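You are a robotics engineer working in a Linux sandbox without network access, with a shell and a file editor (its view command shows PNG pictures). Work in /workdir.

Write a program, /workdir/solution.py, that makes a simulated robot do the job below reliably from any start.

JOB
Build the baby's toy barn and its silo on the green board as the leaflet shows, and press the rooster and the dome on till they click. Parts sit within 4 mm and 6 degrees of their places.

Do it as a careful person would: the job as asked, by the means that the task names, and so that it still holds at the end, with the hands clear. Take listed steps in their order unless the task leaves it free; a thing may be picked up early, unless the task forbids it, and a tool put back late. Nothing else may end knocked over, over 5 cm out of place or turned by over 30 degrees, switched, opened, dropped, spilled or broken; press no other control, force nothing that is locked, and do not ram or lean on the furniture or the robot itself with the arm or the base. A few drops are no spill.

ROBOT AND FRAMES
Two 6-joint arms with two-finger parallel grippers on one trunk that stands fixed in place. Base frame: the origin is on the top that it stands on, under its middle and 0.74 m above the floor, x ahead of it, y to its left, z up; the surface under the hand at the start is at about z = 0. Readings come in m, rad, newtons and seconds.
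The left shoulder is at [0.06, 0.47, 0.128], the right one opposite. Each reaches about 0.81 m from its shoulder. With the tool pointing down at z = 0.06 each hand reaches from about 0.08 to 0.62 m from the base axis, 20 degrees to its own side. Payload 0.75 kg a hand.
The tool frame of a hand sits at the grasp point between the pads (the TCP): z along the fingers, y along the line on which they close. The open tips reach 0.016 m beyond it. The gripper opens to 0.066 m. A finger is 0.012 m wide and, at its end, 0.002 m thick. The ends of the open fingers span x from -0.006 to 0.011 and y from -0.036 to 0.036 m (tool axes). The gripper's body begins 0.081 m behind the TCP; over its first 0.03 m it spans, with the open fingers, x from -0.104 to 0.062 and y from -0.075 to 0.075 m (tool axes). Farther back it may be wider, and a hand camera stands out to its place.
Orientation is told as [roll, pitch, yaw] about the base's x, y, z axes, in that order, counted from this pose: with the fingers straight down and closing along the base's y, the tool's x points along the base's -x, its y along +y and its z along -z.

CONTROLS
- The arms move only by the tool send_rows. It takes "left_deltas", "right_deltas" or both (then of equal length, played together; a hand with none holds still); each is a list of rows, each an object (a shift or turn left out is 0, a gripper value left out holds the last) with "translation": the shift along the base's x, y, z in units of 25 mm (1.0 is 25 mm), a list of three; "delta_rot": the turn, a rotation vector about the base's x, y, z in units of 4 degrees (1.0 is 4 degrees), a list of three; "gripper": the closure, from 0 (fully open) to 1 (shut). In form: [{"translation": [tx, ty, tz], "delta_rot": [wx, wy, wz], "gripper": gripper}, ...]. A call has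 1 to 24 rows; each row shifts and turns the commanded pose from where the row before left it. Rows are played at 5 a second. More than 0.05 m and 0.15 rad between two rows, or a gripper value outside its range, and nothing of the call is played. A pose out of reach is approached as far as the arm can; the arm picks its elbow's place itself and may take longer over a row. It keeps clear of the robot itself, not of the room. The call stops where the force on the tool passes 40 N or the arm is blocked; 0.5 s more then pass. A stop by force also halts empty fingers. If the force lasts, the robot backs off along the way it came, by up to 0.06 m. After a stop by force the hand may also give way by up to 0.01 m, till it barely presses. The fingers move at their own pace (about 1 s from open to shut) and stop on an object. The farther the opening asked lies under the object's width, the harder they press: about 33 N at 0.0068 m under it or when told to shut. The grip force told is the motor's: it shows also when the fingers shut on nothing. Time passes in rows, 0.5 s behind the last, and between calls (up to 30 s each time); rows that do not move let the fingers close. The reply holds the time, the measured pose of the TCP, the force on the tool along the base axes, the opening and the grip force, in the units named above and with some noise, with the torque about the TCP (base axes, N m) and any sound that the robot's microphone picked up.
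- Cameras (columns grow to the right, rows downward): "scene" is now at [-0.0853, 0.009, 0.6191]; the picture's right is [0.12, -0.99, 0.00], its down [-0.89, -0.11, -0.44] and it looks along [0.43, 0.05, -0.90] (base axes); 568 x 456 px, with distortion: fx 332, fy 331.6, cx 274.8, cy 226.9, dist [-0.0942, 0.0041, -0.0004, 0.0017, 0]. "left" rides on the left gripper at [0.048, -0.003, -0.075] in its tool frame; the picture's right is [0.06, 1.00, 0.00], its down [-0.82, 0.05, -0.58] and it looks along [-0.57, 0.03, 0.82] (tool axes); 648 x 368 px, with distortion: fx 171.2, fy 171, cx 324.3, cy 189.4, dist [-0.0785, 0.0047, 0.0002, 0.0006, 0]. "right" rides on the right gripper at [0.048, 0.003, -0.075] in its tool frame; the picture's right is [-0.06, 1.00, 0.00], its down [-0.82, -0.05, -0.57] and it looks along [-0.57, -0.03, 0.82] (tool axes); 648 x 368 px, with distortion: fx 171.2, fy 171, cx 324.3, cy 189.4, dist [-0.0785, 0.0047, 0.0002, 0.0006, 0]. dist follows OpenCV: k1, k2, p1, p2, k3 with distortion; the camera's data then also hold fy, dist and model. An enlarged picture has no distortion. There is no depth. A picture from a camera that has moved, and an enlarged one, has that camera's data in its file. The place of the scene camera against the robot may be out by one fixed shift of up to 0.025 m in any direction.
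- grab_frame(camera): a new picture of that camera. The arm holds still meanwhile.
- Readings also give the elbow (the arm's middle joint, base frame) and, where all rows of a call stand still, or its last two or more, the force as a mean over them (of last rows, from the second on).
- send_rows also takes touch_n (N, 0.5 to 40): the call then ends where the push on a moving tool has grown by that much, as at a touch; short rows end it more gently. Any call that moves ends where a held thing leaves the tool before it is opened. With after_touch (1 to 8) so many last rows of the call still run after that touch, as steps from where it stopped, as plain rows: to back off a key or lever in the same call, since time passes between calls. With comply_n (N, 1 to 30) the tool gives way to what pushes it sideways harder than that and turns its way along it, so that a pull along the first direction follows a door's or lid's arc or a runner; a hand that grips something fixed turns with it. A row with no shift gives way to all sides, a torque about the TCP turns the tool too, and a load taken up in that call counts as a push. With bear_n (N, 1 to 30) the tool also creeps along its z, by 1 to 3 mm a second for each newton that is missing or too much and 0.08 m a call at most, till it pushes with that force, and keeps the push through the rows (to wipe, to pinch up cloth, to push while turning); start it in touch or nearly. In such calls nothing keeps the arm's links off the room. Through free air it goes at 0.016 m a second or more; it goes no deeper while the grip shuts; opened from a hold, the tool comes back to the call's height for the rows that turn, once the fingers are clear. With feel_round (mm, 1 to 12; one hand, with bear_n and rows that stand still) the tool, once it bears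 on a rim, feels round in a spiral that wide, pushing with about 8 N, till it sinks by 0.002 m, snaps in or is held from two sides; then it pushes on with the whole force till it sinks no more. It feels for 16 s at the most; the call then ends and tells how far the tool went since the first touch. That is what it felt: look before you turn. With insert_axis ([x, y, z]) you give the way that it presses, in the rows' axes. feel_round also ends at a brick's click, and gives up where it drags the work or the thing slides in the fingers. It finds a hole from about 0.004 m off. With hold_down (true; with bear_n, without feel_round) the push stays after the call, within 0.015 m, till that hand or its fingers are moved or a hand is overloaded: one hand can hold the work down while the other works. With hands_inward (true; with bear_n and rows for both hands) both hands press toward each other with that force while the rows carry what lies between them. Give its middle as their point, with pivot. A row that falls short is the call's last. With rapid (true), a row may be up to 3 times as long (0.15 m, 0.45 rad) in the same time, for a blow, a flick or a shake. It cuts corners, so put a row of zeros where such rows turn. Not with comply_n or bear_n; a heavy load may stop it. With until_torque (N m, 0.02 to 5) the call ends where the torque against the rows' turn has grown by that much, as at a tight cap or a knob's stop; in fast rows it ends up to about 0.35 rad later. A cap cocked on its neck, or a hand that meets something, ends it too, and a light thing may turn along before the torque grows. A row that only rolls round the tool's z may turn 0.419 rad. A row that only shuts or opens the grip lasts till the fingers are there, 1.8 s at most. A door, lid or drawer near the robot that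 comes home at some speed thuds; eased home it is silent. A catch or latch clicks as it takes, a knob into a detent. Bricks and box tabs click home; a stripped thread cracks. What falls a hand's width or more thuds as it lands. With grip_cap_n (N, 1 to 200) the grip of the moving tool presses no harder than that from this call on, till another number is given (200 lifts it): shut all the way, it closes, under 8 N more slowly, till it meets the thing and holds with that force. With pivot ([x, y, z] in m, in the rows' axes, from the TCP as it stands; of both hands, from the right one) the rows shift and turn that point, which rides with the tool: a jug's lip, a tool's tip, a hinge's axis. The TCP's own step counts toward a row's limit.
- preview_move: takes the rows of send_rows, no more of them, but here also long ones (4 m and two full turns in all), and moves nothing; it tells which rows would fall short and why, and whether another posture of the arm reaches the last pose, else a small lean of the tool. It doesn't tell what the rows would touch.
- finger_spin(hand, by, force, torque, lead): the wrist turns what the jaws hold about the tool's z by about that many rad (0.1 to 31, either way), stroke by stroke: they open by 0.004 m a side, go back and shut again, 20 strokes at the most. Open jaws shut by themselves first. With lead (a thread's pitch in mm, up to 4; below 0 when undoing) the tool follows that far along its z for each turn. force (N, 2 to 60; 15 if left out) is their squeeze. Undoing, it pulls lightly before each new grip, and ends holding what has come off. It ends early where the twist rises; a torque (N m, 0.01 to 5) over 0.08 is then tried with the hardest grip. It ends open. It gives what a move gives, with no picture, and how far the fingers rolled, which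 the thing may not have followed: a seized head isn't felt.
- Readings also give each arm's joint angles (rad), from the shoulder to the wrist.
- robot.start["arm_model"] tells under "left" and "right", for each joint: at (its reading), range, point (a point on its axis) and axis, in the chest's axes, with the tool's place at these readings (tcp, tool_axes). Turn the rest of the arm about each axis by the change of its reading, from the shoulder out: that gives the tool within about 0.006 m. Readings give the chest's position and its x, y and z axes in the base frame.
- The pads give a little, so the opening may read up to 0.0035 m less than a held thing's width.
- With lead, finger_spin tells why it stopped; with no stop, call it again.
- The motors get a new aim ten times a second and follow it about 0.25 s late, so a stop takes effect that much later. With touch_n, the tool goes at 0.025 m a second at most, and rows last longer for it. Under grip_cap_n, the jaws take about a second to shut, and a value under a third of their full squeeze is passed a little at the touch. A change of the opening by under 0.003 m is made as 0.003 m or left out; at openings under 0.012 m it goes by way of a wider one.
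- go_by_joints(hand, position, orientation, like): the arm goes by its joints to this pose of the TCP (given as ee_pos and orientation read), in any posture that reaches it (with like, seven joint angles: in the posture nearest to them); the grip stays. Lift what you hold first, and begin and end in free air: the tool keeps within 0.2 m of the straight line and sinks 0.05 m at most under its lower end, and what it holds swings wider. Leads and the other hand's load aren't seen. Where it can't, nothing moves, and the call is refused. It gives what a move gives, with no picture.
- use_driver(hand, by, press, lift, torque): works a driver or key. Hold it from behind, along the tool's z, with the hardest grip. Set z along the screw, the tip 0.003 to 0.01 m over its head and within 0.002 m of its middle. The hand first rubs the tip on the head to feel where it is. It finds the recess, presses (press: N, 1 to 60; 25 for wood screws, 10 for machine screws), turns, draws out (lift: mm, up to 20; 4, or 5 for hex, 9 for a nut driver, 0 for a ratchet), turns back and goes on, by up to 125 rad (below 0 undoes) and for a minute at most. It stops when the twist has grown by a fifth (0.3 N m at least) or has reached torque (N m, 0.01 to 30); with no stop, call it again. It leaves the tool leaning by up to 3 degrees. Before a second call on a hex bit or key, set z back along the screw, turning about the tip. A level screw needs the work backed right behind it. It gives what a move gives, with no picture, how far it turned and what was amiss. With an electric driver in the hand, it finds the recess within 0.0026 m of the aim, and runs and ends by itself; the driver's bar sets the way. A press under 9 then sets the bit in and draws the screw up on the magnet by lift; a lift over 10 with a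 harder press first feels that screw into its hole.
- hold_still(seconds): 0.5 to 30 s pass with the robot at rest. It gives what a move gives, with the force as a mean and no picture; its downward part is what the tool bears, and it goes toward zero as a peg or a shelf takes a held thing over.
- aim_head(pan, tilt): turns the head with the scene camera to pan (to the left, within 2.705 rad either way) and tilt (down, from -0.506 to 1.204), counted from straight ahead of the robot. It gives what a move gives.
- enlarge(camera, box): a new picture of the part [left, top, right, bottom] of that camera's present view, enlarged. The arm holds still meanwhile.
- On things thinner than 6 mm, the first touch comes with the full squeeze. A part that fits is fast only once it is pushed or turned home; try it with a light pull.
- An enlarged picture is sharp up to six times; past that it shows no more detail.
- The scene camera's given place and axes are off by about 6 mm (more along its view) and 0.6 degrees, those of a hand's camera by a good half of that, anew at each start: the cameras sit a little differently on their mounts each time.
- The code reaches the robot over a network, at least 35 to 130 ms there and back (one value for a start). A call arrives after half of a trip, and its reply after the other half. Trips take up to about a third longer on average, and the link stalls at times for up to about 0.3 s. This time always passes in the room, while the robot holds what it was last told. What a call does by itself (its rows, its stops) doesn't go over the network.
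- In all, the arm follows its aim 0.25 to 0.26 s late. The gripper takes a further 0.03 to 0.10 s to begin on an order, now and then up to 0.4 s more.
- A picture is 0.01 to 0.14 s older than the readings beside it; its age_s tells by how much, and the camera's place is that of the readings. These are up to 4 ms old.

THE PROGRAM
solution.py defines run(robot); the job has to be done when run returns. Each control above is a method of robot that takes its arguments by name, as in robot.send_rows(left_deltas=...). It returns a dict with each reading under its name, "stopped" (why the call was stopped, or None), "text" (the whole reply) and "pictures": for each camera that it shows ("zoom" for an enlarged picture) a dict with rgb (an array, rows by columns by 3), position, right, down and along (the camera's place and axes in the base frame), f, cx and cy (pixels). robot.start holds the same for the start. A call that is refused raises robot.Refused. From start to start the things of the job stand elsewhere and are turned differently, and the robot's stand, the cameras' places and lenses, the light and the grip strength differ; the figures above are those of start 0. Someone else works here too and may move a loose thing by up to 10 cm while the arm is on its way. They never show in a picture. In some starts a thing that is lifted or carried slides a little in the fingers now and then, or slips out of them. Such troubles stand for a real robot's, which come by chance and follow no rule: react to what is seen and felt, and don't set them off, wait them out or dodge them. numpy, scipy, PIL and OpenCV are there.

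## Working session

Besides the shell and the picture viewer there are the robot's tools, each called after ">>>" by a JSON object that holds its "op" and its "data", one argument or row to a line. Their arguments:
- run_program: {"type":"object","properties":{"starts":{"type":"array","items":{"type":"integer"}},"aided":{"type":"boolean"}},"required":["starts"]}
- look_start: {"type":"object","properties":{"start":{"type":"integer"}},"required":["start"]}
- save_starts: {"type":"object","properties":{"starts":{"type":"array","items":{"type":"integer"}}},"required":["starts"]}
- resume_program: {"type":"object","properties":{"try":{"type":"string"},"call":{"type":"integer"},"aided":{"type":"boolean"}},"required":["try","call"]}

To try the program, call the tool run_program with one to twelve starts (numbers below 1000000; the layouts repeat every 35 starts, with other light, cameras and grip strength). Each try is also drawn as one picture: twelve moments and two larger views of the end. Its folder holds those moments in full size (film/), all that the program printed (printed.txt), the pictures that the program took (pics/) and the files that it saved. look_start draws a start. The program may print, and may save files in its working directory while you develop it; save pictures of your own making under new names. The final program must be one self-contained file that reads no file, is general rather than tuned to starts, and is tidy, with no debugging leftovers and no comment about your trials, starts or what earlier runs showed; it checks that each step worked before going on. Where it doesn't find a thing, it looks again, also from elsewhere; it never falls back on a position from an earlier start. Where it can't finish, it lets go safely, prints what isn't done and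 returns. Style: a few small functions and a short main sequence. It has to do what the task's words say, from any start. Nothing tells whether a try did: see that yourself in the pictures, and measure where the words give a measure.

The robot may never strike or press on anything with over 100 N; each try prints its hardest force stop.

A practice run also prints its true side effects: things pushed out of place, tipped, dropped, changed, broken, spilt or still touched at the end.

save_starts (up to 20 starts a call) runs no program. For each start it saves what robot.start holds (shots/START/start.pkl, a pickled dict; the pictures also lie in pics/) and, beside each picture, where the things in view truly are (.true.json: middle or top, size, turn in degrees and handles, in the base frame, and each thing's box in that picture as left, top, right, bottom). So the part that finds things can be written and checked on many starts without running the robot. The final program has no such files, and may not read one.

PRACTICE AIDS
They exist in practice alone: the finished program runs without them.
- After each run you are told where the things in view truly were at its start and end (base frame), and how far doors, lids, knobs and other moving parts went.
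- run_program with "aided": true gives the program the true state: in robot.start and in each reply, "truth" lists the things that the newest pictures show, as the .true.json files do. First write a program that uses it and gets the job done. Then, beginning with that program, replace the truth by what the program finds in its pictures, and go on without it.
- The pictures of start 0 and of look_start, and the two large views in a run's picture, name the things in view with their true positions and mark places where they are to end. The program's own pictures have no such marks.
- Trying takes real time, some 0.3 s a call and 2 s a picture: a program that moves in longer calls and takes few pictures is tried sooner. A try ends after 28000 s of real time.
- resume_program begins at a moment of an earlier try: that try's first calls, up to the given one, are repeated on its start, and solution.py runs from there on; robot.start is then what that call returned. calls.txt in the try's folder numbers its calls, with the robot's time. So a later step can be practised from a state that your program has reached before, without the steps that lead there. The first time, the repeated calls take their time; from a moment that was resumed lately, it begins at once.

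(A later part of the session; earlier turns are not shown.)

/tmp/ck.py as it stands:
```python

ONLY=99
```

```bash
cd /workdir; cat dev/p4*.py; cat dev/p3*.py
```

```text
# ---------------------------------------------------------------- the arms

UPPER, CRANK, FORE, HAND = np.hypot(0.05955, 0.3), np.arctan2(0.05955, 0.3), 0.3, 0.19974
LIMITS = np.array([[-2.0, -1.75, CRANK + 0.15, -2.95, 0.2, -2.97], [2.0, 1.17, 3.03, 2.95, 2.14, 2.97]])
DOWN, SHOULDER, OPEN = pose(axes=np.diag([-1.0, 1, -1])), np.eye(6)[1], 66 * MM
GIVE = np.array([3, 3.8, 2.2, 9, 7, 10]) / 1000        # how far each joint yields, in rad per N m
HAND_BOXES = ((-36, -76, -116), (36, 76, -81)), ((-114, -26, -142), (-30, 26, -90)), ((-36, -38, -235), (36, 38, -110))


class Mishap(Exception):
    """A step went wrong."""


def links(q):
    """Elbow, wrist and tool pose, from the shoulder, at these joint angles."""
    q = np.moveaxis(q, -1, 0)
    waist = about(Z, q[0])
    elbow = UPPER * (waist @ about(Y, q[1] + CRANK))[..., :3, 2]
    fore = waist @ about(Y, q[1] + q[2])
    wrist = elbow + FORE * fore[..., :3, 2]
    axes = (fore @ about(Z, q[3]) @ about(Y, q[4]) @ about(Z, q[5]))[..., :3, :3]
    return elbow, wrist, pose(wrist + HAND * axes[..., 2], axes)


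def angles(T):
    """The joint angles, elbow up, for tool poses from the shoulder; an arm that falls short is straight."""
    x, y, z = np.moveaxis(T[..., :3, 3] - HAND * T[..., :3, 2], -1, 0)
    waist = np.arctan2(y, x)
    bend = np.arccos(np.clip((x * x + y * y + z * z - UPPER ** 2 - FORE ** 2) / (2 * UPPER * FORE), -1, 1))
    lean = np.arctan2(np.hypot(x, y), z) - np.arctan2(FORE * np.sin(bend), UPPER + FORE * np.cos(bend))
    M = about(Y, -lean - bend) @ about(Z, -waist) @ T
    return np.stack([waist, lean - CRANK, bend + CRANK, np.arctan2(M[..., 1, 2], M[..., 0, 2]),
                     np.arccos(np.clip(M[..., 2, 2], -1, 1)), np.arctan2(M[..., 2, 1], -M[..., 2, 0])], -1)


def leeway(q):
    """How far each joint is from its stops, and the wrist from the waist's axis, in shares of what is ample."""
    reach = UPPER * np.sin(q[..., 1:2] + CRANK) + FORE * np.sin(q[..., 1:2] + q[..., 2:3])
    joints = (np.minimum(q - LIMITS[0], LIMITS[1] - q) - 0.03) / [0.2, 0.2, 0.45, 0.5, 0.5, 0.25]
    return np.concatenate([joints, (reach - 0.08) / 0.06], -1)


def loads(q):
    """Roughly the torque (N m) that the arm's own weight puts on each joint."""
    q = np.moveaxis(q, -1, 0)
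    up, across = np.cos(q[1] + q[2]), np.sin(q[1] + q[2])
    wrist = 0.88 * (across * np.cos(q[4]) + up * np.cos(q[3]) * np.sin(q[4]))
    roll = -0.88 * across * np.sin(q[3]) * np.sin(q[4])
    pitch = 0.88 * (up * np.sin(q[4]) + across * np.cos(q[3]) * np.cos(q[4]))
    elbow = 3.75 * across + wrist
    return np.stack([0 * elbow, 6.15 * np.sin(q[1] + CRANK) + elbow, elbow, roll, pitch, 0 * elbow], -1)


def lag(q, ways):
    """By how much the command has to lead joints that move these ways (-1 to 1), for friction and weight."""
    torques = loads(q)
    friction = [2.9, 0, 0, 2.2, 4.6, 3.3] + abs(torques) * [0, 2.8, 1.75, 0, 0, 0]
    return (ways * friction - torques * [0, 3.2, 1.9, 9, 6.5, 0]) / 1000


def hand_balls(*openings):
    """Balls (x, y, z, radius) that fill the gripper at each of these openings, in the tool's axes."""
    finger = [(x, 24, -62, 19) for x in (-8, 11)]
    for z in (15, 10, 4, -4, -14, -27, -42):
        share = (16 - z) / 61
        radius = 1 + 11 * share
        finger += [(x, 5 * share + radius, z, radius)
                   for x in np.linspace(-2.1 - 22 * share + radius, 7.8 + 14 * share - radius, 3)]
    finger = np.vstack([np.array(finger) * MM + [0, opening / 2, 0, 0] for opening in openings])
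    body = [(x, y, -96, 21) for x in (-14, 14) for y in (-56, -28, 0, 28, 56)]
    body += [(0, 0, -128, 40), (0, 0, -165, 35), (-84, 0, -116, 32), (-48, 0, -120, 26), (50, 0, -80, 15)]
    return np.vstack([finger, finger * [1, -1, 1, 1], np.array(body) * MM])


def solid(*boxes):
    shape = Shape()
    for low, high in boxes:
        shape.block(box(low, high))
    return shape


def camera_pose(picture):
    axes = np.c_[picture["right"], picture["down"], picture["along"]]
    return pose(picture["position"], Rotation.from_matrix(axes).as_matrix())


class Arm:
    """One arm: its readings, its command, and what has been learnt of where its hand truly is."""

    def __init__(self, robot, name):
        self.robot, self.name, self.side = robot, name, 1 if name == "left" else -1
        self.shoulder = pose((0.06, 0.47 * self.side, 0.128))
        self.home = np.array([0, -0.6, 1.75, 0, 1.8, 0])
        self.hand = Frame(np.eye(4), shape=solid(*HAND_BOXES))
        self.fingers = [Frame(np.eye(4), self.hand, finger_shape(side)) for side in (1, -1)]
        self.forearm = Frame(np.eye(4), shape=solid(((-42, -36, -330), (42, 36, 35))))
        self.upper = Frame(np.eye(4), shape=solid(((-45, -45, -55), (45, 45, 320))))
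        self.foot = Frame(self.shoulder, shape=foot_shape())
        self.snags = []                 # the joint angles at which something has gone wrong
        self.errors = np.zeros(20)      # of the base (6), the joints (6), their sag (2) and the tool (6)
        self.doubt = block_diag(spread((14, 14, 4), 0.3), 0.03 ** 2 * np.eye(6), 0.002 ** 2 * np.eye(2), spread(1.5, 0.6))
        self.held, self.pinch, self.clicked, self.bias = None, 0.0, False, np.zeros(6)
        self.skew = np.zeros(6)         # from the tool's reading to what the camera's data tell, which is steadier
        self.read(robot.start)
        self.mount = inverse(self.shoulder @ links(self.joints)[2]) @ camera_pose(robot.start["pictures"][name])
        self.camera = Frame(self.mount.copy(), self.hand)

    # -- where the hand is

    @property
    def away(self):
        return bool(abs(self.joints - self.home).max() > 0.1)

    def base(self, errors):
        return moved(self.shoulder, errors[:6])

    def slack(self, q, errors):
        return errors[6:12] + (loads(q) - [0, 6, 3.5, 0, 0, 0]) * np.r_[0, errors[12:14], 0, 0, 0]

    def pose_at(self, q, errors=None):
        e = self.errors if errors is None else errors
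        return self.base(e) @ links(q + self.slack(q, e))[2] @ moved(np.eye(4), e[14:])

    def joints_for(self, T):
        e = self.errors
        q = angles(inverse(self.base(e)) @ T @ inverse(moved(np.eye(4), e[14:])))
        return q - self.slack(q, e)

    def balls(self, q, *openings):
        """Balls that fill the arm at these joint angles: their middles and their radii."""
        q = q + self.slack(q, self.errors)
        elbow, wrist, tool = links(q)
        corner = UPPER * np.cos(CRANK) * (about(Z, q[..., 0]) @ about(Y, q[..., 1]))[..., None, :3, 2]
        hand, shares = hand_balls(*openings), np.linspace(0, 1, 7)[:, None]
        middles = np.concatenate([carry(tool, hand[:, :3]), corner * shares[3:],
                                  elbow[..., None, :] * (1 - shares) + wrist[..., None, :] * shares], -2)
        return carry(self.base(self.errors), middles), np.r_[hand[:, 3], np.array([25, 25, 42, 48, 55] + [42] * 6) * MM]

    def note(self, told):
        """Takes in a reading of the tool's pose. The hand's place grows less sure as it travels."""
        q = angles(inverse(self.shoulder) @ told)
        way = np.abs(q - getattr(self, "joints", q)).max()
        self.doubt[14:, 14:] += spread(0.6, 0.2) * min(way, 1)
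        self.joints, self.hand.T = q, self.pose_at(q)
        self.forearm.T = pose(carry(self.hand.T, -HAND * Z)) @ about(Z, q[0]) @ about(Y, q[1] + q[2])
        self.upper.T = self.shoulder @ about(Z, q[0]) @ about(Y, q[1] + CRANK / 2)

    def note_camera(self, picture):
        self.skew = gap(camera_pose(picture) @ inverse(self.mount), self.told)
        self.note(moved(self.told, self.skew))

    def read(self, reply):
        axes = Rotation.from_euler("xyz", reply[self.name + "_orientation"]).as_matrix()
        self.told = pose(reply[self.name + "_ee_pos"], axes) @ DOWN
        self.note(moved(self.told, self.skew))
        self.width, self.force = reply[self.name + "_width"], np.array(reply[self.name + "_contact_force"])
        self.clicked |= any(line.startswith("heard") and ("snap" in line or "click" in line)
                            for line in reply["text"].splitlines())
        for side, finger in zip((1, -1), self.fingers):
            finger.T = pose(side * self.width / 2 * Y)

    def in_grip(self, scale=1.0):
        """The held part with the play that it has between the pads, where the rooster's round foot may roll."""
        part, roll = self.held, 4 * scale * (self.held.name == "rooster" and self.pinch > 10 * MM)
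        between_pads = play(part, self.hand.T, (2 * scale, 0.2, 2 * scale), (0.4, 4 * scale, 0.4))
        return {part: between_pads + play(part, part.world, 0, (0, 0, roll))}

    def hand_doubt(self):
        """The uncertainty of the hand's pose, and how that pose follows the arm's errors."""
        T = self.pose_at(self.joints)
        slopes = np.array([gap(self.pose_at(self.joints, self.errors + 1e-5 * e), T) for e in np.eye(20)]).T * 1e5
        return slopes @ self.doubt @ slopes.T, slopes

    def learn(self, left):
        """Corrects the arm's errors by the hand's pose as it was fitted, with the uncertainty that is left."""
        before, slopes = self.hand_doubt()
        gain = self.doubt @ slopes.T @ np.linalg.inv(before)
        self.errors = self.errors + gain @ gap(self.hand.T, self.pose_at(self.joints))
        self.doubt = self.doubt - gain @ (before - left) @ gain.T
        self.doubt[14:, 14:] += spread(0.3, 0.1)
        self.hand.T, self.foot.T = self.pose_at(self.joints), self.base(self.errors)

    # -- moving

    def sync(self):
        """Makes sure of the commanded pose, by giving it anew."""
        self.aim = self.joints + lag(self.joints, 0)
        self.command = self.shoulder @ links(self.aim)[2]
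        turns = Rotation.from_matrix((self.command @ DOWN)[:3, :3]).as_euler("xyz")
        self.read(self.robot.go_by_joints(hand=self.name, position=list(self.command[:3, 3]), orientation=list(turns)))

    def send(self, aims, opening=None):
        """Commands these joint angles in turn, a row or as many as it takes for each."""
        rows = []
        for aim in aims:
            T = self.shoulder @ links(aim)[2]
            step = gap(T, self.command)
            count = 1 + int(max(np.linalg.norm(step[:3]) / 0.049, np.linalg.norm(step[3:]) / 0.149))
            step = step / count
            rows += [{"translation": list(step[:3] / 0.025), "delta_rot": list(step[3:] / (4 * DEG))}] * count
            self.aim, self.command = aim, T
        if opening is not None:
            rows[0] = dict(rows[0], gripper=float(np.clip(1 - opening / OPEN, 0, 1)))
        for first in range(0, len(rows), 24):
            reply = self.robot.send_rows(**{self.name + "_deltas": rows[first:first + 24]})
            self.read(reply)
            if reply["stopped"]:
                self.aim, self.command = self.joints, moved(self.told, self.skew)
                raise Mishap(f"the {self.name} arm was stopped: {reply['stopped']}")

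    def follow(self, waypoints, pace, opening=None):
        """Goes through joint angles at about this many metres a row, easing in and out."""
        path = np.vstack([self.joints, waypoints])
        fine = np.concatenate([np.linspace(a, b, 8, endpoint=False) for a, b in zip(path, path[1:])] + [path[-1:]])
        poses = links(fine)[2]
        steps = np.array([gap(b, a) for a, b in zip(poses, poses[1:])])
        way = np.r_[0, np.cumsum(np.linalg.norm(steps.reshape(-1, 2, 3), axis=2).dot(np.diag([1, 0.27])).max(1))]
        count = int(way[-1] / pace) + 1
        marks = np.cumsum([0, 0.5] + [1] * (count - 1) + [0.35, 0.15])
        path = np.array([np.interp(marks / marks[-1] * way[-1], way, q) for q in fine.T]).T
        ways = np.tanh((path[1:] - path[np.maximum(np.arange(len(path) - 1) - 2, 0)]) / 0.003)
        self.send(path[1:] + lag(path[1:], ways) + self.bias, opening)
        self.bias = 0.7 * self.bias + 0.4 * np.clip(path[-1] - self.joints, -0.015, 0.015)

    def slide(self, goal, pace=12 * MM):
        """Moves the hand straight to a pose, or as far as its joints allow."""
        start = self.hand.T
        q = self.joints_for(np.array([moved(start, share * gap(goal, start)) for share in np.linspace(0.2, 1, 5)]))
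        q = q[np.cumprod(leeway(q).min(-1) > min(leeway(self.joints).min(), 0) - 0.1) > 0]
        if len(q):
            self.follow(q, pace)

    def settle(self, goal, frame, shift, angle, tries=16):
        """Nudges the joints, a pulse at a time, till a frame on the hand is this near (mm, degrees) to a pose."""
        weights = np.linalg.inv(np.sqrt(spread(shift, angle))) @ block_diag(goal[:3, :3].T, goal[:3, :3].T)
        for _ in range(tries):
            miss = weights @ gap(goal, frame.world)
            ride = inverse(self.hand.T) @ frame.world
            slopes = weights @ np.array([gap(self.pose_at(self.joints + 1e-4 * e) @ ride, frame.world)
                                         for e in np.eye(6)]).T * 1e4
            step = np.linalg.solve(slopes.T @ slopes + np.diag([9, 9, 9, 4, 4, 2]) * 1e4, slopes.T @ miss)
            if abs(slopes @ step).max() < 1:
                break
            q = self.joints + step
            pulse = lag(q, np.tanh(step / 0.0008)) + np.clip(0.7 * step, -0.006, 0.006)
            self.send(q + self.bias + [pulse, lag(q, 0)])
            self.bias += 0.3 * np.clip(q - self.joints, -0.01, 0.01)

    def grasp_for(self, frame, T):
        """The pose of the hand at which a frame on it has this pose."""
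        return T @ inverse(frame.world) @ self.hand.T

    def arc(self, q, height):
        """The joint angles at which the shoulder alone has raised the hand by this much from q."""
        return q - SHOULDER * height / np.hypot(*links(q)[2][:2, 3])

    def sink(self, depth):
        """Lowers the hand by the shoulder alone, which leaves the other joints as they were set."""
        q, aim = self.joints, self.aim.copy()
        aim[1] = (q + lag(q, 1))[1] + self.bias[1]
        self.send([aim + self.arc(q, -share * depth) - q for share in (0.3, 0.7, 1, 1)])

    def push(self, frame, goal, force):
        """Leads a frame on the hand to a pose, and beyond it by what makes it press straight down with a force."""
        q, ride = self.joints_for(self.grasp_for(frame, goal)), inverse(self.hand.T) @ frame.world
        drops = np.array([(goal - self.pose_at(q + 1e-4 * e) @ ride)[2, 3] for e in np.eye(6)]) * 1e4
        self.send([q + lag(q, np.tanh(drops / 0.1)) + self.bias + GIVE * drops * force] * 2)

    def grip(self, opening):
        self.send([self.aim] * 3, opening)


# ---------------------------------------------------------------- pictures

def ramp(value, none, full):
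    return np.clip((value - none) / (full - none), 0, 1)


class View:
    """An undistorted picture: what colours it shows where, and the frame of its camera."""

    def __init__(self, picture, camera):
        self.camera, self.rgb = camera, picture["rgb"]
        self.f, self.centre = picture["f"], np.array([picture["cx"], picture["cy"]]) - 0.5
        self.size = np.array(self.rgb.shape[1::-1])
        logs = np.log(cv2.GaussianBlur(self.rgb.astype(np.float32), (0, 0), 0.8) + 6)
        light, red, blue = logs.mean(2), logs[..., 0] - logs[..., 1], logs[..., 2] - logs[..., 1]
        self.tones = np.dstack([light, red, blue])
        plain = ramp(blue, -0.36, -0.24) * ramp(blue, 0.2, 0.1) * ramp(red, 0.26, 0.17) * ramp(red, -0.22, -0.12)
        self.colours = np.dstack([
            ramp(red, -0.02, -0.16) * ramp(blue, -0.1, -0.22),
            ramp(red, 0.5, 0.75),
            plain * ramp(light, 3.9, 4.3),
            plain * ramp(light, 3.5, 3.85) * ramp(light, 5.0, 4.8) * ramp(blue, -0.24, -0.12),
            ramp(blue, 0.08, 0.2) * ramp(red, -0.06, -0.18),
            ramp(blue, -0.24, -0.08) * ramp(red, 0.02, -0.1),
            ramp(blue, -0.8, -1.0) * ramp(red, 0.6, 0.45) * ramp(red, 0.0, 0.1),
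            ramp(blue, -0.3, -0.5) * ramp(red, 0.6, 0.45) * ramp(red, 0.0, 0.12),
            ramp(light, 4.25, 3.95) * ramp(red, 0.6, 0.45)]).astype(np.float32)

    def project(self, points):
        local = carry(inverse(self.camera.world), points)
        depth = np.maximum(local[..., 2:], 1e-3)
        return local[..., :2] / depth * self.f + self.centre, depth[..., 0]

    def covers(self, pixels, margin=4):
        return np.all((pixels > margin) & (pixels < self.size - 1 - margin), axis=-1)

    def point_at(self, pixel, height):
        """Where the ray through a pixel meets a level plane."""
        T = self.camera.world
        ray = T[:3, :3] @ np.r_[(np.array(pixel) - self.centre) / self.f, 1]
        return T[:3, 3] + ray * (height - T[2, 3]) / ray[2]


def hidden(eye, points, frame, margin):
    """Which points lie behind or in the blocks of a frame, when those are grown by a margin."""
    back = inverse(frame.world)
    eye, points = carry(back, eye), carry(back, points)
    result = np.zeros(len(points), bool)
    for planes in frame.shape.blocks:
        start = planes[:, :3] @ eye + planes[:, 3] - margin
        end = points @ planes[:, :3].T + planes[:, 3] - margin
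        crossing = start / np.where(abs(start - end) < 1e-12, 1e-12, start - end)
        enter = np.where((start > 0) & (end <= 0), crossing, 0).max(1)
        leave = np.where((start <= 0) & (end > 0), crossing, 1).min(1)
        result |= (enter < leave) & ~((start > 0) & (end > 0)).any(1) & (start.max() > 0)
    return result


class Trace:
    """The edge points of one thing that a view should show."""

    def __init__(self, view, thing, others):
        self.view, self.thing = view, thing
        T, eye, edges = thing.world, view.camera.place, thing.shape.edges
        rays = unit(edges[:, :3] - carry(inverse(T), eye))
        facing = -np.c_[(edges[:, 3:6] * rays).sum(1), (edges[:, 6:9] * rays).sum(1)]
        outline = (facing > 0).sum(1) == 1
        keep = outline | ((facing.min(1) > 0.12) & (edges[:, 12] > 0))
        edges, facing, outline = edges[keep], facing[keep], outline[keep]
        first, second = edges[:, 3:6], edges[:, 6:9]
        across = unit(second * abs(facing[:, :1]) + np.where(outline, 1, -1)[:, None] * first * abs(facing[:, 1:]))
        bulge = np.where(outline[:, None], across, unit(first + second))
        inset = (first + second) / (1.001 + (first * second).sum(1, keepdims=True))
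        points = carry(T, edges[:, :3] + edges[:, 11:12] * (bulge - inset))
        pixels, depth = view.project(points)
        keep = view.covers(pixels) & (depth > 0.02)
        for other in [thing] + [o for o in others if o is not thing]:
            if keep.any():
                keep[keep] = ~hidden(eye, points[keep], other, (-0.7 if other is thing else 0.5) * MM)
        self.points, self.pixels, self.depth, self.outline = points[keep], pixels[keep], depth[keep], outline[keep]
        self.scale = view.f * MM / self.depth       # pixels to the millimetre
        self.normals = unit(across[keep] @ T[:3, :3].T @ view.camera.world[:3, :2])
        self.inner, self.outer = edges[keep, 9:11].astype(int).T
        upward = (first - second)[keep] @ T[2, :3]
        self.shading = np.where(~self.outline & (abs(upward) > 0.6), np.sign(upward), 0)

    def motion(self, frame):
        """How each point's pixel moves with a step of the frame."""
        sign = int(self.thing.rides_on(frame)) - int(self.view.camera.rides_on(frame))
        if not sign:
            return np.zeros((len(self.points), 2, 6))
        axes = self.view.camera.world[:3, :3].T
        slopes = ((self.pixels - self.view.centre) / self.view.f)[:, :, None]
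        shift = (axes[:2] - slopes * axes[2]) * (sign * self.view.f / self.depth)[:, None, None]
        return np.concatenate([shift, np.cross((self.points - frame.place)[:, None], shift)], axis=2)

    def flaws(self):
        """The errors (pixels) that all points may share: a shift of the picture, and a swelling of the outline."""
        return np.c_[0.2 * self.normals, self.outline * np.hypot(0.35, 0.1 * self.scale)]

    def agreement(self, pixels, reach, chosen=slice(None)):
        """From 0 to 1: how much the picture at these pixels looks like each point's edge."""
        view, step = self.view, self.normals[chosen] * reach
        (u, v), (s, t) = (np.moveaxis(np.clip(np.rint(p), 0, view.size - 1).astype(int), -1, 0)
                          for p in (pixels - step, pixels + step))
        change = view.tones[v, u] - view.tones[t, s]
        contrast = np.linalg.norm(change, axis=-1)
        inside, outside = view.colours[v, u, self.inner[chosen]], view.colours[t, s, self.outer[chosen]]
        likeness = inside * np.where(self.outline[chosen], 1 - 0.4 * outside, outside)
        return likeness * contrast / (contrast + 0.12) * (change[..., 0] * self.shading[chosen] >= 0)

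    def offsets(self, reach):
        """How far along its normal each point's edge is found (pixels), and how clear it is."""
        steps = np.arange(-reach - 1, reach + 1.01, 0.5)
        line = self.pixels[:, None] + steps[:, None] * self.normals[:, None]
        along = self.normals[:, None, ::-1] * [-1, 1]
        tones = sum(cv2.remap(self.view.tones, (line + k * along).astype(np.float32), None, cv2.INTER_LINEAR,
                              borderMode=cv2.BORDER_REPLICATE) for k in (-1.5, 0, 1.5)) / 3
        slope = np.linalg.norm(np.gradient(np.exp(tones[..., :1] - 4.6) * (1 + tones * [0, 1, 1]), axis=1), axis=-1)
        peak = np.pad((slope[:, 1:-1] > slope[:, :-2]) & (slope[:, 1:-1] >= slope[:, 2:]), ((0, 0), (1, 1)))
        clear = self.agreement(line.swapaxes(0, 1), 2.0).T * peak * (slope > 0.008)
        best = np.clip((clear * np.exp(-0.5 * (steps / reach) ** 2)).argmax(1), 1, len(steps) - 2)
        rows = np.arange(len(best))
        before, here, after = (slope[rows, best + k] for k in (-1, 0, 1))
        fine = np.clip(0.5 * (before - after) / np.minimum(before - 2 * here + after, -1e-9), -1, 1)
        return steps[best] + 0.5 * fine, clear[rows, best] * (clear[rows, best] > 0.15)


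def traces_of(views, things, others):
    traces = [Trace(view, thing, others) for view in views for thing in things]
    return [trace for trace in traces if len(trace.points) >= 4]


def search(views, things, others, frame, prior, rounds=7, tries=300):
    """Moves a frame, within its uncertainty, to where the things' edges agree best with the pictures."""
    traces = [t for t in traces_of(views, things, others) if t.motion(frame).any()]
    if not traces:
        return 0.0
    share = min(1.0, 400 / sum(len(t.points) for t in traces))
    picks = [RANDOM.permutation(len(t.points))[:int(len(t.points) * share) + 1] for t in traces]
    motions = [t.motion(frame)[pick] for t, pick in zip(traces, picks)]
    mean, covariance, weight = np.zeros(6), prior * 1.5, np.linalg.inv(prior)
    for _ in range(rounds):
        steps = np.vstack([mean, RANDOM.multivariate_normal(mean, covariance, tries, method="eigh")])
        scores = []
        for trace, pick, motion in zip(traces, picks, motions):
            shifts = (motion @ steps.T).transpose(2, 0, 1)
            reach = np.clip(0.5 * (shifts * trace.normals[pick]).sum(2).std(0), 1.5, 12)[:, None]
            scores.append(trace.agreement(trace.pixels[pick] + shifts, reach, pick))
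        score = np.hstack(scores).mean(1) - 0.002 * ((steps @ weight) * steps).sum(1)
        best = steps[np.argsort(-score)[:tries // 12]]
        mean, covariance = best.mean(0), 0.75 * np.cov(best.T) + 0.25 * covariance
    if score.max() > 0.12:
        frame.world = moved(frame.world, mean)
    return score.max()


def refine(views, things, others, priors, anchors=None, reaches=(5, 3, 2, 2)):
    """Fits the frames in priors (frame: covariance) to the edges nearby; gives their covariances."""
    anchors = anchors or {frame: frame.T for frame in priors}
    for reach in reaches:
        traces = traces_of(views, things, others)
        if not traces:
            return priors
        misses, clear = np.hstack([trace.offsets(reach) for trace in traces])
        weights = clear / (1 + np.hstack([0.3 * trace.scale for trace in traces]) ** 2)
        rows = np.vstack([np.hstack([np.einsum("ni,nij->nj", t.normals, t.motion(f)) for f in priors]) for t in traces])
        rows = np.hstack([rows, block_diag(*[trace.flaws() for trace in traces])])
        belief = block_diag(*map(np.linalg.inv, priors.values()), np.eye(3 * len(traces)))
        pulls = [gap(anchors[f] if f.parent is None else f.parent.world @ anchors[f], f.world) for f in priors]
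        pull, step = belief @ np.hstack(pulls + [np.zeros(3 * len(traces))]), np.zeros(len(belief))
        for scale in (1.0, 0.6, 0.4, 0.4):
            trust = weights / (1 + ((misses - rows @ step) / (scale * reach)) ** 2) ** 2
            information = rows.T @ (rows * trust[:, None]) + belief
            step = np.linalg.solve(information, rows.T @ (trust * misses) + pull)
        for i, frame in enumerate(priors):
            frame.world = moved(frame.world, step[6 * i:6 * i + 6])
    covariance = np.linalg.inv(information)
    return {frame: covariance[6 * i:6 * i + 6, 6 * i:6 * i + 6] for i, frame in enumerate(priors)}


def support(views, thing, others):
    """The share of a thing's visible edge points that the pictures bear out, and their number."""
    found = [np.zeros(0, bool)]
    for trace in traces_of(views, [thing], others):
        offsets, clear = trace.offsets(3)
        found.append((clear > 0) & (abs(offsets) < 1 + 0.4 * trace.scale))
    found = np.concatenate(found)
    return found.sum() / max(len(found), 1), len(found)


def silhouette(view, things, scale=1.0):
    """A mask of where the things lie in a view."""
    mask = np.zeros(np.rint(view.size[::-1] * scale).astype(int), np.uint8)
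    for thing in things:
        for corners in thing.shape.corners:
            pixels, depth = view.project(carry(thing.world, corners))
            if depth.min() > 0.02:
                cv2.fillConvexPoly(mask, cv2.convexHull(np.rint((pixels + 0.5) * scale - 0.5).astype(np.int32)), 1)
    return mask


def guesses(view, root, members, colour, rests, known, bases):
    """Poses of a frame at rest at which its members cover a patch of their colour, the likeliest first.

    The known things don't count as patches. The frame rests on the table, or on one of the bases.
    """
    patch = view.colours[..., colour] * (1 - cv2.dilate(silhouette(view, known), np.ones((3, 3), np.uint8)))
    _, _, facts, centres = cv2.connectedComponentsWithStats((patch > 0.5).astype(np.uint8))
    root.world = np.eye(4)
    corners = np.vstack([member.corners for member in members])
    middle, size = (corners.min(0) + corners.max(0)) / 2, np.linalg.norm(np.ptp(corners, axis=0))
    places, found = [], []
    for blob in 1 + np.argsort(-facts[1:, cv2.CC_STAT_AREA])[:40]:
        place = view.point_at(centres[blob], middle[2])
        span = size * view.f / view.project(place)[1]
        if (len(places) == 5 or facts[blob, cv2.CC_STAT_AREA] < (span / 12) ** 2 or not on_table(place)
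                or any(np.linalg.norm(place - other) < size / 3 for other in places)):
            continue
        places.append(place)
        scale = min(1.0, 60 / span)
        small = cv2.resize(patch, np.rint(view.size * scale).astype(int), interpolation=cv2.INTER_AREA)
        for rest in rests:
            above = view.point_at(centres[blob], carry(rest, middle)[2] + BASE_TOP)
            if any(hidden(above, above[None] * [1, 1, 0], base, 0)[0] for base in bases):
                rest = raised(rest, BASE_TOP)
            height = carry(rest, middle)[2]
            centre = view.point_at(centres[blob], height)
            root.world = pose(centre - carry(rest, middle)) @ rest
            mask = silhouette(view, members, scale)
            if mask.sum() > 8:
                score, shift = best_shift(small, mask, int(span * scale / 2))
                found.append((score, pose(view.point_at(centres[blob] + shift / scale, height) - centre) @ root.world))
    return [T for score, T in sorted(found, key=lambda guess: -guess[0]) if score > 0.15]


def best_shift(patch, mask, reach):
    """The shift of a mask by which it covers the patch best and its surroundings least, and how well."""
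    mask, patch = np.pad(mask, reach + 3), np.pad(patch, reach + 3)
    band = cv2.dilate(mask, np.ones((7, 7), np.uint8))
    x, y, w, h = cv2.boundingRect(band)
    kernel = (mask / mask.sum() - 0.8 * (band - mask) / (band - mask).sum())[y:y + h, x:x + w].astype(np.float32)
    scores = cv2.matchTemplate(patch[y - reach:y + h + reach, x - reach:x + w + reach], kernel, cv2.TM_CCORR)
    _, score, _, place = cv2.minMaxLoc(scores)
    return score, np.array(place) - reach


def on_table(place):
    return -0.06 < place[0] < 0.72 and abs(place[1]) < 0.76
```

```bash
cd /workdir; cat dev/p2*.py; cat dev/mkd.sh dev/mk.sh dev/ck.py dev/rp.py; ls dev; cat /tmp/ed.py
```

```text
# ---------------------------------------------------------------- the toy

ACROSS_Y, ACROSS_X = np.array([X, Z, -Y]), np.array([Y, Z, X])
SOCKETS = [(-110, 48), (-110, -48), (30, 48), (30, -48)]
PEG, PEG_TOP = np.array([100, 0, 0]) * MM, 130 * MM
BASES, BASE_TOP = ("board", "stand", "holder"), 22 * MM     # the flat things that others stand in, and their height


def board_shape():
    shape = Shape(5)
    shape.prism([(-145, -80), (145, -80), (145, 80), (-145, 80)], 2.6, 22, GREEN)
    shape.block(box((-145, -80, 0), (145, 80, 20)))
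    for (x, y), (out, along) in itertools.product(SOCKETS, ((X, Y), (Y, X), (-X, Y), (-Y, X))):
        middle = np.array([x, y, 20.6]) + 10.5 * out
        shape.edge(middle - 10.5 * along, middle + 10.5 * along, Z - out, -out, GREEN, spacing=1.5)
    shape.spacing = 2
    shape.lathe([(5, 22), (5, 129), (4, 130), (0, 130)], WOOD, PEG / MM, 24)
    shape.block(np.vstack([ring(5, 22), ring(5, 130)]) + PEG / MM)
    return shape


def post_shape():
    shape, outline = Shape(3), []
    for quarter in range(4):
        spin = turn(quarter * 90 * DEG * Z)
        outline += [spin[:2, :2] @ p for p in [(5.2, -3.55), (5.2, 3.55), (10, 3.55), (10, 10), (3.55, 10)]]
        shape.block(carry(spin, box((3.55, 3.55, 0), (10, 10, 99))))
    shape.block(box((-5.2, -5.2, 0), (5.2, 5.2, 99)))
    shape.prism(outline, 0, 99, WHITE, rounding=1.0)
    return shape


def holder_shape():
    shape = Shape(5)
    shape.cuboid((-35, -110, 0), (35, 110, 19), WOOD)
    return shape


def wall_shape(half, windows):
    shape = Shape(3)
    shape.prism([(-half, 0), (half, 0), (half, 84), (-half, 84)], -3, 3, RED, ACROSS_Y, rounding=0.8)
    if windows:
        shape.block(box((-half, -3, 0), (half, 3, 84)))
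        frames = [(x - 13, x + 13, 35.6, 64.1) for x in windows]
    else:
        doorway = (abs(shape.edges[:, 0]) < 31 * MM) & (shape.edges[:, 2] < MM)
        shape.edges = shape.edges[~doorway]
        for low, high in (((-half, -3, 0), (-25, 3, 84)), ((25, -3, 0), (half, 3, 84)), ((-25, -3, 58), (25, 3, 84))):
            shape.block(box(low, high))
        frames = [(-31.2, 31.2, 0, 64.2)]
    for a, b, low, high in frames:
        outline = np.array([(a, -3.3, low), (b, -3.3, low), (b, -3.3, high), (a, -3.3, high)])
        shape.paint(outline, -Y, WHITE, RED)
        shape.paint(outline * (-1, -1, 1), Y, WHITE, RED)
    shape.edges = shape.edges[(shape.edges[:, 9] == RED) | (shape.edges[:, 2] > MM / 2)]
    return shape


def stand_shape():
    shape = Shape(6)
    shape.cuboid((-70, -97, 0), (70, 97, 8), WOOD)
    for slot, side in itertools.product((-75, -25, 25, 75), (-12, 4)):
        shape.cuboid((-70, slot + side, 8), (70, slot + side + 8, 22), WOOD)
    return shape


def roof_shape():
    shape = Shape(4)
    gable = [(-64.7, 0), (64.7, 0), (64.7, 6), (42, 42), (0, 60), (-42, 42), (-64.7, 6)]
    shape.prism(gable, -87, 87, GREY, ACROSS_X)
    shape.block([(x, y, z) for x in (-87, 87) for y, z in gable])
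    shape.edges[shape.edges[:, 2] < MM / 10, 9:11] = WHITE
    shape.spacing = 2
    shape.cuboid((-15, -15, 50), (15, 15, 86), WHITE, rounding=1.0)
    shape.spacing = 1
    shape.lathe([(2.8, 86), (2.8, 96.4), (2.2, 97), (0, 97)], WOOD, count=24)
    shape.block(np.vstack([ring(2.8, 86, 6), ring(2.8, 97, 6)]))
    return shape


def rooster_shape():
    shape = Shape(1.5)
    body = [(-5.8, 17.2), (5.3, 17.2), (13, 23), (14.4, 30.3), (14.5, 44), (11.3, 46.8), (8, 44), (5.9, 34),
            (-7.3, 33.5), (-11, 44), (-18, 46.7), (-23.5, 42), (-23.7, 33.4)]
    shape.prism(body, -2.5, 2.5, YELLOW, ACROSS_Y, rounding=0.3)
    for piece in ((0, 1, 2, 3, 7, 8), (3, 4, 5, 6, 7), (0, 8, 9, 10, 11, 12)):
        shape.block([(body[i][0], y, body[i][1]) for i in piece for y in (-2.5, 2.5)])
    shape.prism([(14.4, 45.4), (15.2, 49.6), (11.4, 51.5), (6.6, 49.8), (8.4, 45.4)], -2, 2, RED, ACROSS_Y)
    shape.lathe([(9 - 1e-3, 0), (9, 0), (9, 12), (4, 18.5)], YELLOW, count=40)
    shape.block(np.vstack([ring(9, 0), ring(9, 12), ring(4, 18.5)]))
    return shape


def drum_shape():
    shape = Shape(3)
    shape.lathe([(0, 0), (23.8, 0), (25, 1.2), (25, 46.8), (23.8, 48), (6.6, 48), (5.4, 45)], SLATE)
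    for stripe, side in itertools.product((12, 36), (1, -1)):
        shape.add(ring(25.2, stripe + side, 30), ring(1, -0.02 * side, 30), ring(1, 0.02 * side, 30), WHITE, BLUE)
    shape.block(np.vstack([ring(25, 0.5, 16), ring(25, 47.5, 16)]))
    return shape


def dome_shape():
    shape, angles = Shape(3), np.linspace(0, np.pi / 2, 16)
    profile = [(0, 0), (26, 0)] + list(zip(26 * np.cos(angles), 13 + 21 * np.sin(angles)))
    shape.lathe(profile, WHITE, count=90)
    shape.block(np.vstack([ring(*profile[i]) for i in (1, 2, 6, 10, 14)]))
    return shape


def finger_shape(side):
    """One finger in the tool's axes, with its pad at y = 0."""
    shape, mirror = Shape(1.5), np.array([1, side, 1])
    front, back = np.array([7.8, 0, 16]), np.array([-2.1, 0, 16])
    ridge, spine = np.array([2.04, 4.32, -10]), np.array([-3.54, 1, -10])
    for a, b, first, second in ((front, back, Z, -Y),
                                (front + 2 * Y, front + 2 * Y + 2 * ridge, np.cross(ridge, Y), np.cross(X, ridge)),
                                (back, back + 3 * spine, np.cross(Y, spine), np.cross(spine, X))):
        shape.edge(a * mirror, b * mirror, first * mirror, second * mirror, BLACK)
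    tip = [front, back, front + 2 * Y, back + 2 * Y]
    shape.block(np.array(tip + [(22, 5, -45), (22, 29, -45), (-24, 5, -45), (-24, 20, -45)]) * mirror)
    shape.block(box((-26, 5, -81), (30, 42, -40)) * mirror)
    return shape


def leaflet_shape():
    shape = Shape(10)
    slope = np.array([X, [0, 0.454, 0.891], [0, -0.891, 0.454]])
    shape.prism([(-210, 0), (210, 0), (210, 297), (-210, 297)], -1, 0, WHITE, slope)
    shape.block([(x, y, z) for x in (-210, 210) for y, z in ((0, 0), (135, 265), (193, 0))])
    return shape


def fixtures_shape():
    """The camera mast and the far end of the table, in the base frame."""
    shape = Shape()
    shape.block(box((670, -900, 0), (900, 900, 150)))
    shape.block(np.vstack([box((-40, -35, 0), (35, 35, 0)), box((-170, -40, 700), (-50, 40, 700))]))
    shape.block(np.vstack([ring(60, 0, 8), ring(50, 30, 8)]))
    return shape


def foot_shape():
    """The room round an arm's foot that the robot keeps its hands out of, from the shoulder."""
    shape = Shape()
    shape.block(np.vstack([ring(107, z, 20) for z in (-128, -42)]) + (7, 0, 0))
    shape.block(np.vstack([ring(48, z) for z in (-128, 28)]))
    return shape


SHAPES = {"leaflet": leaflet_shape(), "board": board_shape(), "post": post_shape(), "holder": holder_shape(),
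          "stand": stand_shape(), "window wall": wall_shape(64.3, (-25.85, 25.85)),
          "end wall": wall_shape(42.3, (0,)), "door wall": wall_shape(64.3, ()), "roof": roof_shape(),
          "rooster": rooster_shape(), "drum": drum_shape(), "dome": dome_shape()}
#!/bin/bash
# mkd.sh [checkpoint.pkl|-] [last step] [extra files]: solution.py with debugging, optionally resuming from a checkpoint
cd /workdir; echo > /tmp/ck.py
if [ -n "$1" ] && [ "$1" != "-" ]; then echo "CK='$(base64 -w0 $1)'" >> /tmp/ck.py; python3 -c "import pickle;print('resume at call',pickle.load(open('$1','rb'))['n'])"; fi
[ -n "$2" ] && echo "ONLY=$2" >> /tmp/ck.py
shift; shift
dev/mk.sh "$@" /tmp/ck.py dev/x_debug.py
#!/bin/bash
# mk.sh [extra files]: solution.py = p*.py + extras; without extras the note(...) lines are left out
cd /workdir
if [ $# -eq 0 ]; then cat dev/p[0-9]*.py | grep -v '^ *note(' > solution.py; else cat dev/p[0-9]*.py "$@" > solution.py; fi
python3 -m py_compile solution.py && wc -l solution.py
"""loadck('020_start1',435) -> bench"""
__name__='lib'
exec(open('/workdir/dev/rp.py').read())
def loadck(run,n):
    c=pickle.load(open(f'/workdir/runs/{run}/ck{n:04d}.pkl','rb')); return _load(c['bench'],Fake(c['start'],[]))
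"""replay: python3 dev/rp.py RUN L012 L013 ... -> view/a.jpg ; re-runs the present look()/spot() on the saved pictures"""
exec(open('/workdir/dev/lib.py').read())
_src=open('/workdir/dev/x_debug.py').read()
class Spy: pass
exec(_src[_src.index('def _save(b):'):_src.index('def _lens(r)')])
class Fake:
    def __init__(s,start,pics): s.start=start; s.pics=pics; s.i=0
    def enlarge(s,camera,box):
        p=s.pics[min(s.i,len(s.pics)-1)]; s.i+=1; return {'pictures':{'zoom':p}}
def load(run,tag):
    d=glob.glob(f'/workdir/runs/{run}*')[0]
    snap,start,pics=pickle.load(open(f'{d}/{tag}.pkl','rb'))
    for p in pics: p['rgb']=cv2.imdecode(p['rgb'],1)
    return _load(snap,Fake(start,pics)),pics
def replay(run,tag,scale=1,draw=True):
    b,pics=load(run,tag)
    if tag[0]=='L':
        arm,fs,cs,points=b.args; loose={f:c*scale for f,c in zip(fs,cs)}; before={f:f.T.copy() for f in (arm.hand,*fs)}
        views=b.look(arm,loose,points); things=b.on(*fs)
        print(tag,'hand',st(gap(arm.hand.T,before[arm.hand])),*[f'{f.name}{st(gap(f.T,before[f]))}'+'%.2f/%d'%support(views,f,b.screens()) for f in fs])
    else:
        things,arm,cam=b.args; b.robot.i=1; wide=View(pics[0],cam); ok=b.spot(things,wide,arm)
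        print(tag,things[0].name,ok,things[0].place*1000); p=pics[min(b.robot.i,len(pics))-1]
        views=[wide,View(p,arm.camera if arm else Frame(b.level@camera_pose(p)))] if len(pics)>1 else [wide]
    ims=[overlay(v,things,b.screens(),1) if draw else v.rgb[...,::-1] for v in views]; h=max(i.shape[0] for i in ims)
    im=np.hstack([np.pad(i,((0,h-i.shape[0]),(0,0),(0,0))) for i in ims]); cv2.putText(im,tag,(3,16),0,.6,(0,255,255),1)
    return im
if __name__=='__main__':
    np.set_printoptions(precision=1)
    mont([replay(sys.argv[1],t) for t in sys.argv[2:]],'/workdir/view/a.jpg',2,800)
b6.pkl
bundle.py
cal29.pkl
cal29b.pkl
ck.py
colstats.py
g1.py
g2.py
g3.py
g4.py
guard.pkl
kin.py
lib.py
mk.sh
mkd.sh
models.py
mont.py
p1_geometry.py
p2_models.py
p3_vision.py
p4_arm.py
p5_plan.py
p6_bench.py
p7_job.py
raw.py
rp.py
sheet.py
stat.py
t1.py
t2.py
t3.py
t4.py
t5.py
t6.py
t7.py
t8.py
t9.py
u1.py
u2.py
u3.py
u4.py
u5.py
u6.py
v1.py
v2.py
v3.py
v4.py
v5.py
v6.py
v7.py
x_cal.py
x_debug.py
x_fric.py
x_guard.py
x_press.py
x_pulse.py
x_survey.py
def sub(path,old,new):
    s=open('/workdir/dev/'+path).read(); assert s.count(old)==1,(path,old,s.count(old)); open('/workdir/dev/'+path,'w').write(s.replace(old,new))
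def swap(path,start,end,new):
    s=open('/workdir/dev/'+path).read(); assert s.count(start)==1,(path,start,s.count(start)); a=s.index(start); b=s.index(end,a+1) if end else len(s)
    open('/workdir/dev/'+path,'w').write(s[:a]+new+s[b:])
```

```bash
cd /workdir; cat dev/x_debug.py; cat dev/u5.py; cat dev/lib.py; ls runs/025_start43 | grep ck; ls runs/025_start50 | grep ck; ls runs/025_start65 | grep ck
```

```text
# ================================================================ development only
import pickle, base64, traceback, time as _time
np.set_printoptions(precision=1, suppress=True, linewidth=200)
def st(d): return np.r_[d[:3]/MM,d[3:]/DEG]
def note(*a): print(*[st(x) if isinstance(x,np.ndarray) and x.shape==(6,) else x for x in a])
def overlay(view,things,others):
    im=view.rgb[...,::-1].copy()
    for t in traces_of([view],things,others):
        off,cl=t.offsets(3)
        for p,o,c in zip(t.pixels,off,cl):
            cv2.circle(im,(int(p[0]*16),int(p[1]*16)),12,(0,255,0) if c>0 and abs(o)<1.2 else (0,255,255) if c>0 else (255,0,255),-1,cv2.LINE_AA,4)
    return im
class Spy:
    def __init__(s,robot): s.r=robot; s.start=robot.start; s.Refused=robot.Refused; s.n=0; s.t=0; s.truth={}; s.pics=[]
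    def __getattr__(s,name):
        def call(**k):
            r=getattr(s.r,name)(**k); s.n+=1; s.t=r.get('t',s.t); s.last=r
            if r.get('stopped'): print(f'  STOPPED c{s.n} t{s.t}',r['stopped'],'|',' '.join(l for l in r['text'].split('\n') if 'width' in l or 'contact' in l or 'ee_pos' in l or 'joint' in l))
            for line in r['text'].split('\n'):
                if 'hear' in line.lower(): print(f'  SOUND c{s.n}',line)
            if name=='enlarge': s.pics.append(r['pictures']['zoom'])
            return r
        return call
def _save(b):
    ids={}; out=[]
    def enc(o):
        if isinstance(o,Spy): return ('robot',)
        for k,v in SHAPES.items():
            if o is v: return ('shape',k)
        if isinstance(o,(Bench,Arm,Frame,Shape)):
            if id(o) not in ids:
                ids[id(o)]=len(out); out.append(None); out[ids[id(o)]]=(type(o).__name__,{k:enc(v) for k,v in o.__dict__.items() if k not in('send',)})
            return ('ref',ids[id(o)])
        if isinstance(o,list): return ('list',[enc(v) for v in o])
        if isinstance(o,tuple): return ('tuple',[enc(v) for v in o])
        return ('raw',o)
    enc(b); return pickle.dumps(out)
def _load(out,robot):
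    out=pickle.loads(out); objs=[object.__new__(globals()[n]) for n,_ in out]
    def dec(e):
        return robot if e[0]=='robot' else SHAPES[e[1]] if e[0]=='shape' else objs[e[1]] if e[0]=='ref' else [dec(v) for v in e[1]] if e[0]=='list' else tuple(dec(v) for v in e[1]) if e[0]=='tuple' else e[1]
    for o,(n,d) in zip(objs,out):
        o.__dict__.update({k:dec(v) for k,v in d.items()})
    return objs[0]
def _lens(r): return {'pictures':{k:dict(p,rgb=np.zeros(p['rgb'].shape[:2]+(0,))) for k,p in r.start['pictures'].items()}}
def _snap(bench,*args):
    bench.args=list(args); s=_save(bench); del bench.args; bench.robot.pics.clear(); return s
def _keep(tag,snap,robot):
    pickle.dump((snap,_lens(robot),[dict(p,rgb=cv2.imencode('.jpg',p['rgb'],[1,95])[1]) for p in robot.pics]),open(f'{tag}.pkl','wb'))
_n=[0]
_look=Bench.look
def look(self,arm,loose,points):
    other=self.other(arm); before={f:f.T.copy() for f in (arm.hand,other.hand,*loose)}; snap=_snap(self,arm,list(loose),list(loose.values()),points)
    views=_look(self,arm,loose,points); _n[0]+=1; _keep(f'L{_n[0]:03d}',snap,self.robot)
    s=f'L{_n[0]:03d} c{self.robot.n} t{self.robot.t:.0f} {arm.name[0]} hand{st(gap(arm.hand.T,before[arm.hand]))}'
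    if other.away: s+=f' obs{st(gap(other.hand.T,before[other.hand]))}'
    for f in loose: s+=f' {f.name[:5]}{st(gap(f.T,before[f]))}'+','.join('%.2f/%d'%support([v],f,self.screens()) for v in views)
    print(s.replace('  ',' ').replace('[ ','['),flush=True)
    return views
Bench.look=look
_spot=Bench.spot
def spot(self,group,wide,arm):
    snap=_snap(self,group,arm,wide.camera); ok=_spot(self,group,wide,arm); _n[0]+=1; root=group[0]
    self.robot.pics.insert(0,dict(rgb=wide.rgb,f=wide.f,cx=wide.centre[0]+.5,cy=wide.centre[1]+.5)); _keep(f'S{_n[0]:03d}',snap,self.robot)
    print(f'S{_n[0]:03d} c{self.robot.n}',root.name,ok,root.place*1000,'yaw %.1f'%(heading(root.world)/DEG),'up %.2f'%root.world[2,2],'pics',len(self.robot.pics)-1,arm and arm.name,flush=True)
    return ok
Bench.spot=spot
_settle=Arm.settle
def settle(self,goal,frame,shift,angle,*a):
    log=[]; send=self.send
    def spy(*b,**k):
        send(*b,**k); log.append(st(gap(inverse(goal)@frame.world,np.eye(4))))
    log.append(st(gap(inverse(goal)@frame.world,np.eye(4)))); self.send=spy
    try: _settle(self,goal,frame,shift,angle,*a)
    finally: del self.send
    tol=np.r_[np.broadcast_to(shift,3),np.broadcast_to(angle,3)]
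    print('     settle',len(log)-1,' '.join('%s%.1f'%('xyzabc'[abs(l/tol).argmax()],(l/tol)[abs(l/tol).argmax()]) for l in log))
Arm.settle=settle
_ck=globals().get('CK'); _ck=_ck and pickle.loads(base64.b64decode(_ck)); _only=globals().get('ONLY',99)
def _check(bench,what):
    r=bench.robot; print(f'==== {what} call {r.n} t{r.t:.0f}',flush=True)
    pickle.dump(dict(n=r.n,what=what,bench=_save(bench),start=_lens(r)),open(f'ck{r.n:04d}.pkl','wb'))
_build=build
def build(bench,step):
    _check(bench,f'STEP {STEPS.index(step)+1} {step[0]}')
    if STEPS.index(step)>=_only: raise Unfinished('enough')
    _build(bench,step)
_recover=recover
def recover(bench):
    _check(bench,'RECOVER'); _recover(bench)
if _ck:
    def prepare(bench):
        if _ck['what']=='RECOVER': recover(bench)
    def _init(self,robot):
        b=_load(_ck['bench'],robot); self.__dict__=b.__dict__; robot.start=_ck['start']; robot.n=_ck['n']
    Bench.__init__=_init
_run=run
def run(robot):
    import sys, builtins
    log=open('log.txt','w'); brief=[]
    def quiet(*a,**k):
        line=' '.join(map(str,a)); log.write(line+'\n'); log.flush()
        if line.startswith(('Mishap','Stopped','Not done','Done','Traceback')): builtins.print(line[-600:])
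    globals()['print']=quiet
    try: _run(Spy(robot))
    except Exception: print('Traceback '+traceback.format_exc())
exec(open('/workdir/dev/lib.py').read())
class Rb: pass
for s in map(int,sys.argv[1:]):
    rb=Rb(); rb.start=pickle.load(open(f'/workdir/shots/{s}/start.pkl','rb')); arms=[Arm(rb,'left'),Arm(rb,'right')]
    tr=truth_of(s); things=true_frames(tr); B=[t for t in things if t.name=='board'][0]
    for t in tr:
        if 'leaflet' in t['name']: things.append(Frame(pose((*t['centre'][:2],0))@about(Z,t['yaw']*DEG)@pose((0,-.0965,0)),None,SHAPES['leaflet'],'leaflet'))
    things+=[Frame(np.eye(4),None,fixtures_shape()),Frame(pose(.595*Y),shape=solid(((-900, -5, 0), (900, 200, 900)), ((-900, -70, 420), (-200, 0, 900))))]+[a.foot for a in arms]
    done=[]; line=f'{s:2d}'; t0=time.time()
    for n,p,yaw in STEPS:
        goal=B.world@pose(np.array(p)*MM)@about(Z,yaw*DEG); opts=[]
        for p in things:
            if p.name==n and p not in done:
                opts.append(best_way(arms,p,goal,[t for t in things if t is not p]))
                if opts[-1].cost<1: break
        if not opts: line+=f'|{n[:3]} ?'; continue
        l=min(opts,key=price); p=l.part
        line+=f"|{n[:3]} {l.arm.name[0]}{'' if l.spot is None else 'T'}{l.cost:3.1f}"
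        if l.cost>20 and l.spot is not None:
            line+=f'(w{l.width*1000:.0f})'; p.world=l.spot; l=best_way(arms,p,goal,[t for t in things if t is not p]); line+=f'>{l.cost:.1f}'
        p.world=goal; done.append(p)
    print(line,f'{time.time()-t0:.0f}s',flush=True)
import glob,pickle,json,sys,time
for _f in sorted(glob.glob('/workdir/dev/p[0-9]*.py')): exec(compile(open(_f).read(),_f,'exec'))
np.set_printoptions(precision=2,suppress=True,linewidth=200)
sys.path.insert(0,'/workdir/dev')
from mont import mont
def campose(p):
    A=np.c_[p['right'],p['down'],p['along']]; u,_,vt=np.linalg.svd(A); return pose(p['position'],u@vt)
def undist(p,f=None):
    if 'dist' not in p: return p
    K=np.array([[p['f'],0,p['cx']],[0,p['fy'],p['cy']],[0,0,1]]); K2=K.copy(); K2[1,1]=p['f']
    q=dict(p); q['rgb']=cv2.undistort(p['rgb'],K,np.array(p['dist']),None,K2); del q['dist']; return q
def loadpic(path):
    p=json.load(open(path+'.json')); p['rgb']=cv2.imread(path+'.png')[...,::-1].copy(); return p
def overlay(view,things,others,scale=1.5):
    im=cv2.resize(view.rgb[...,::-1],None,fx=scale,fy=scale,interpolation=cv2.INTER_CUBIC)
    for t in traces_of([view],things,others):
        off,cl=t.offsets(3)
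        for p,o,c in zip(t.pixels,off,cl):
            q=((p+0.5)*scale-0.5)*16
            cv2.circle(im,(int(q[0]),int(q[1])),14,(0,255,0) if c>0 and abs(o)<1.2 else (0,255,255) if c>0 else (255,0,255),-1,cv2.LINE_AA,4)
    return im
def st(d): return np.r_[d[:3]/MM,d[3:]/DEG]
def truth_of(start):
    th={}
    for c in ['scene','left','right']:
        for t in json.load(open(f'/workdir/shots/{start%35}/pics/000_{c}.true.json'))['things']: th[(t['name'],tuple(t['centre']))]=t
    return list(th.values())
NAME={'barn board':'board','corner post':'post','post holder':'holder','slotted stand':'stand','barn roof':'roof','rooster vane':'rooster','silo drum':'drum','silo dome':'dome'}
def true_frames(tr):
    out=[]
    for t in tr:
        n=NAME.get(t['name'],t['name'])
        if n not in SHAPES: continue
        T=pose(t['centre'])@turn(t['yaw']*DEG*Z)@turn(t['tilt']*DEG*X)@pose((0.0015 if n=='rooster' else 0,0,-t['size'][2]/2))
        if not t['tilt']: T[2,3]=t['foot_top_z'][0]
        out.append(Frame(T,None,SHAPES[n],n))
    return out
def note(*a): pass
ck0052.pkl
ck0095.pkl
ck0136.pkl
ck0182.pkl
ck0226.pkl
ck0301.pkl
ck0361.pkl
ck0426.pkl
ck0488.pkl
ck0520.pkl
ck0577.pkl
ck0628.pkl
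ck0671.pkl
ck0052.pkl
ck0085.pkl
ck0120.pkl
ck0158.pkl
ck0201.pkl
ck0253.pkl
ck0315.pkl
ck0376.pkl
ck0453.pkl
ck0457.pkl
ck0474.pkl
ck0514.pkl
ck0577.pkl
ck0649.pkl
ck0710.pkl
ck0058.pkl
ck0103.pkl
ck0144.pkl
ck0181.pkl
ck0225.pkl
ck0276.pkl
ck0312.pkl
ck0328.pkl
ck0395.pkl
ck0459.pkl
ck0543.pkl
ck0577.pkl
ck0631.pkl
ck0686.pkl
ck0750.pkl
ck0830.pkl
ck0840.pkl
ck0926.pkl
ck0937.pkl
ck1019.pkl
ck1030.pkl
ck1116.pkl
ck1127.pkl
ck1208.pkl
ck1218.pkl
ck1308.pkl
ck1318.pkl
ck1405.pkl
ck1415.pkl
ck1503.pkl
ck1513.pkl
ck1596.pkl
ck1607.pkl
ck1691.pkl
ck1701.pkl
ck1788.pkl
ck1798.pkl
ck1881.pkl
ck1892.pkl
ck1980.pkl
ck1990.pkl
ck2075.pkl
ck2085.pkl
ck2164.pkl
ck2174.pkl
ck2256.pkl
ck2266.pkl
ck2346.pkl
ck2356.pkl
ck2440.pkl
ck2450.pkl
```

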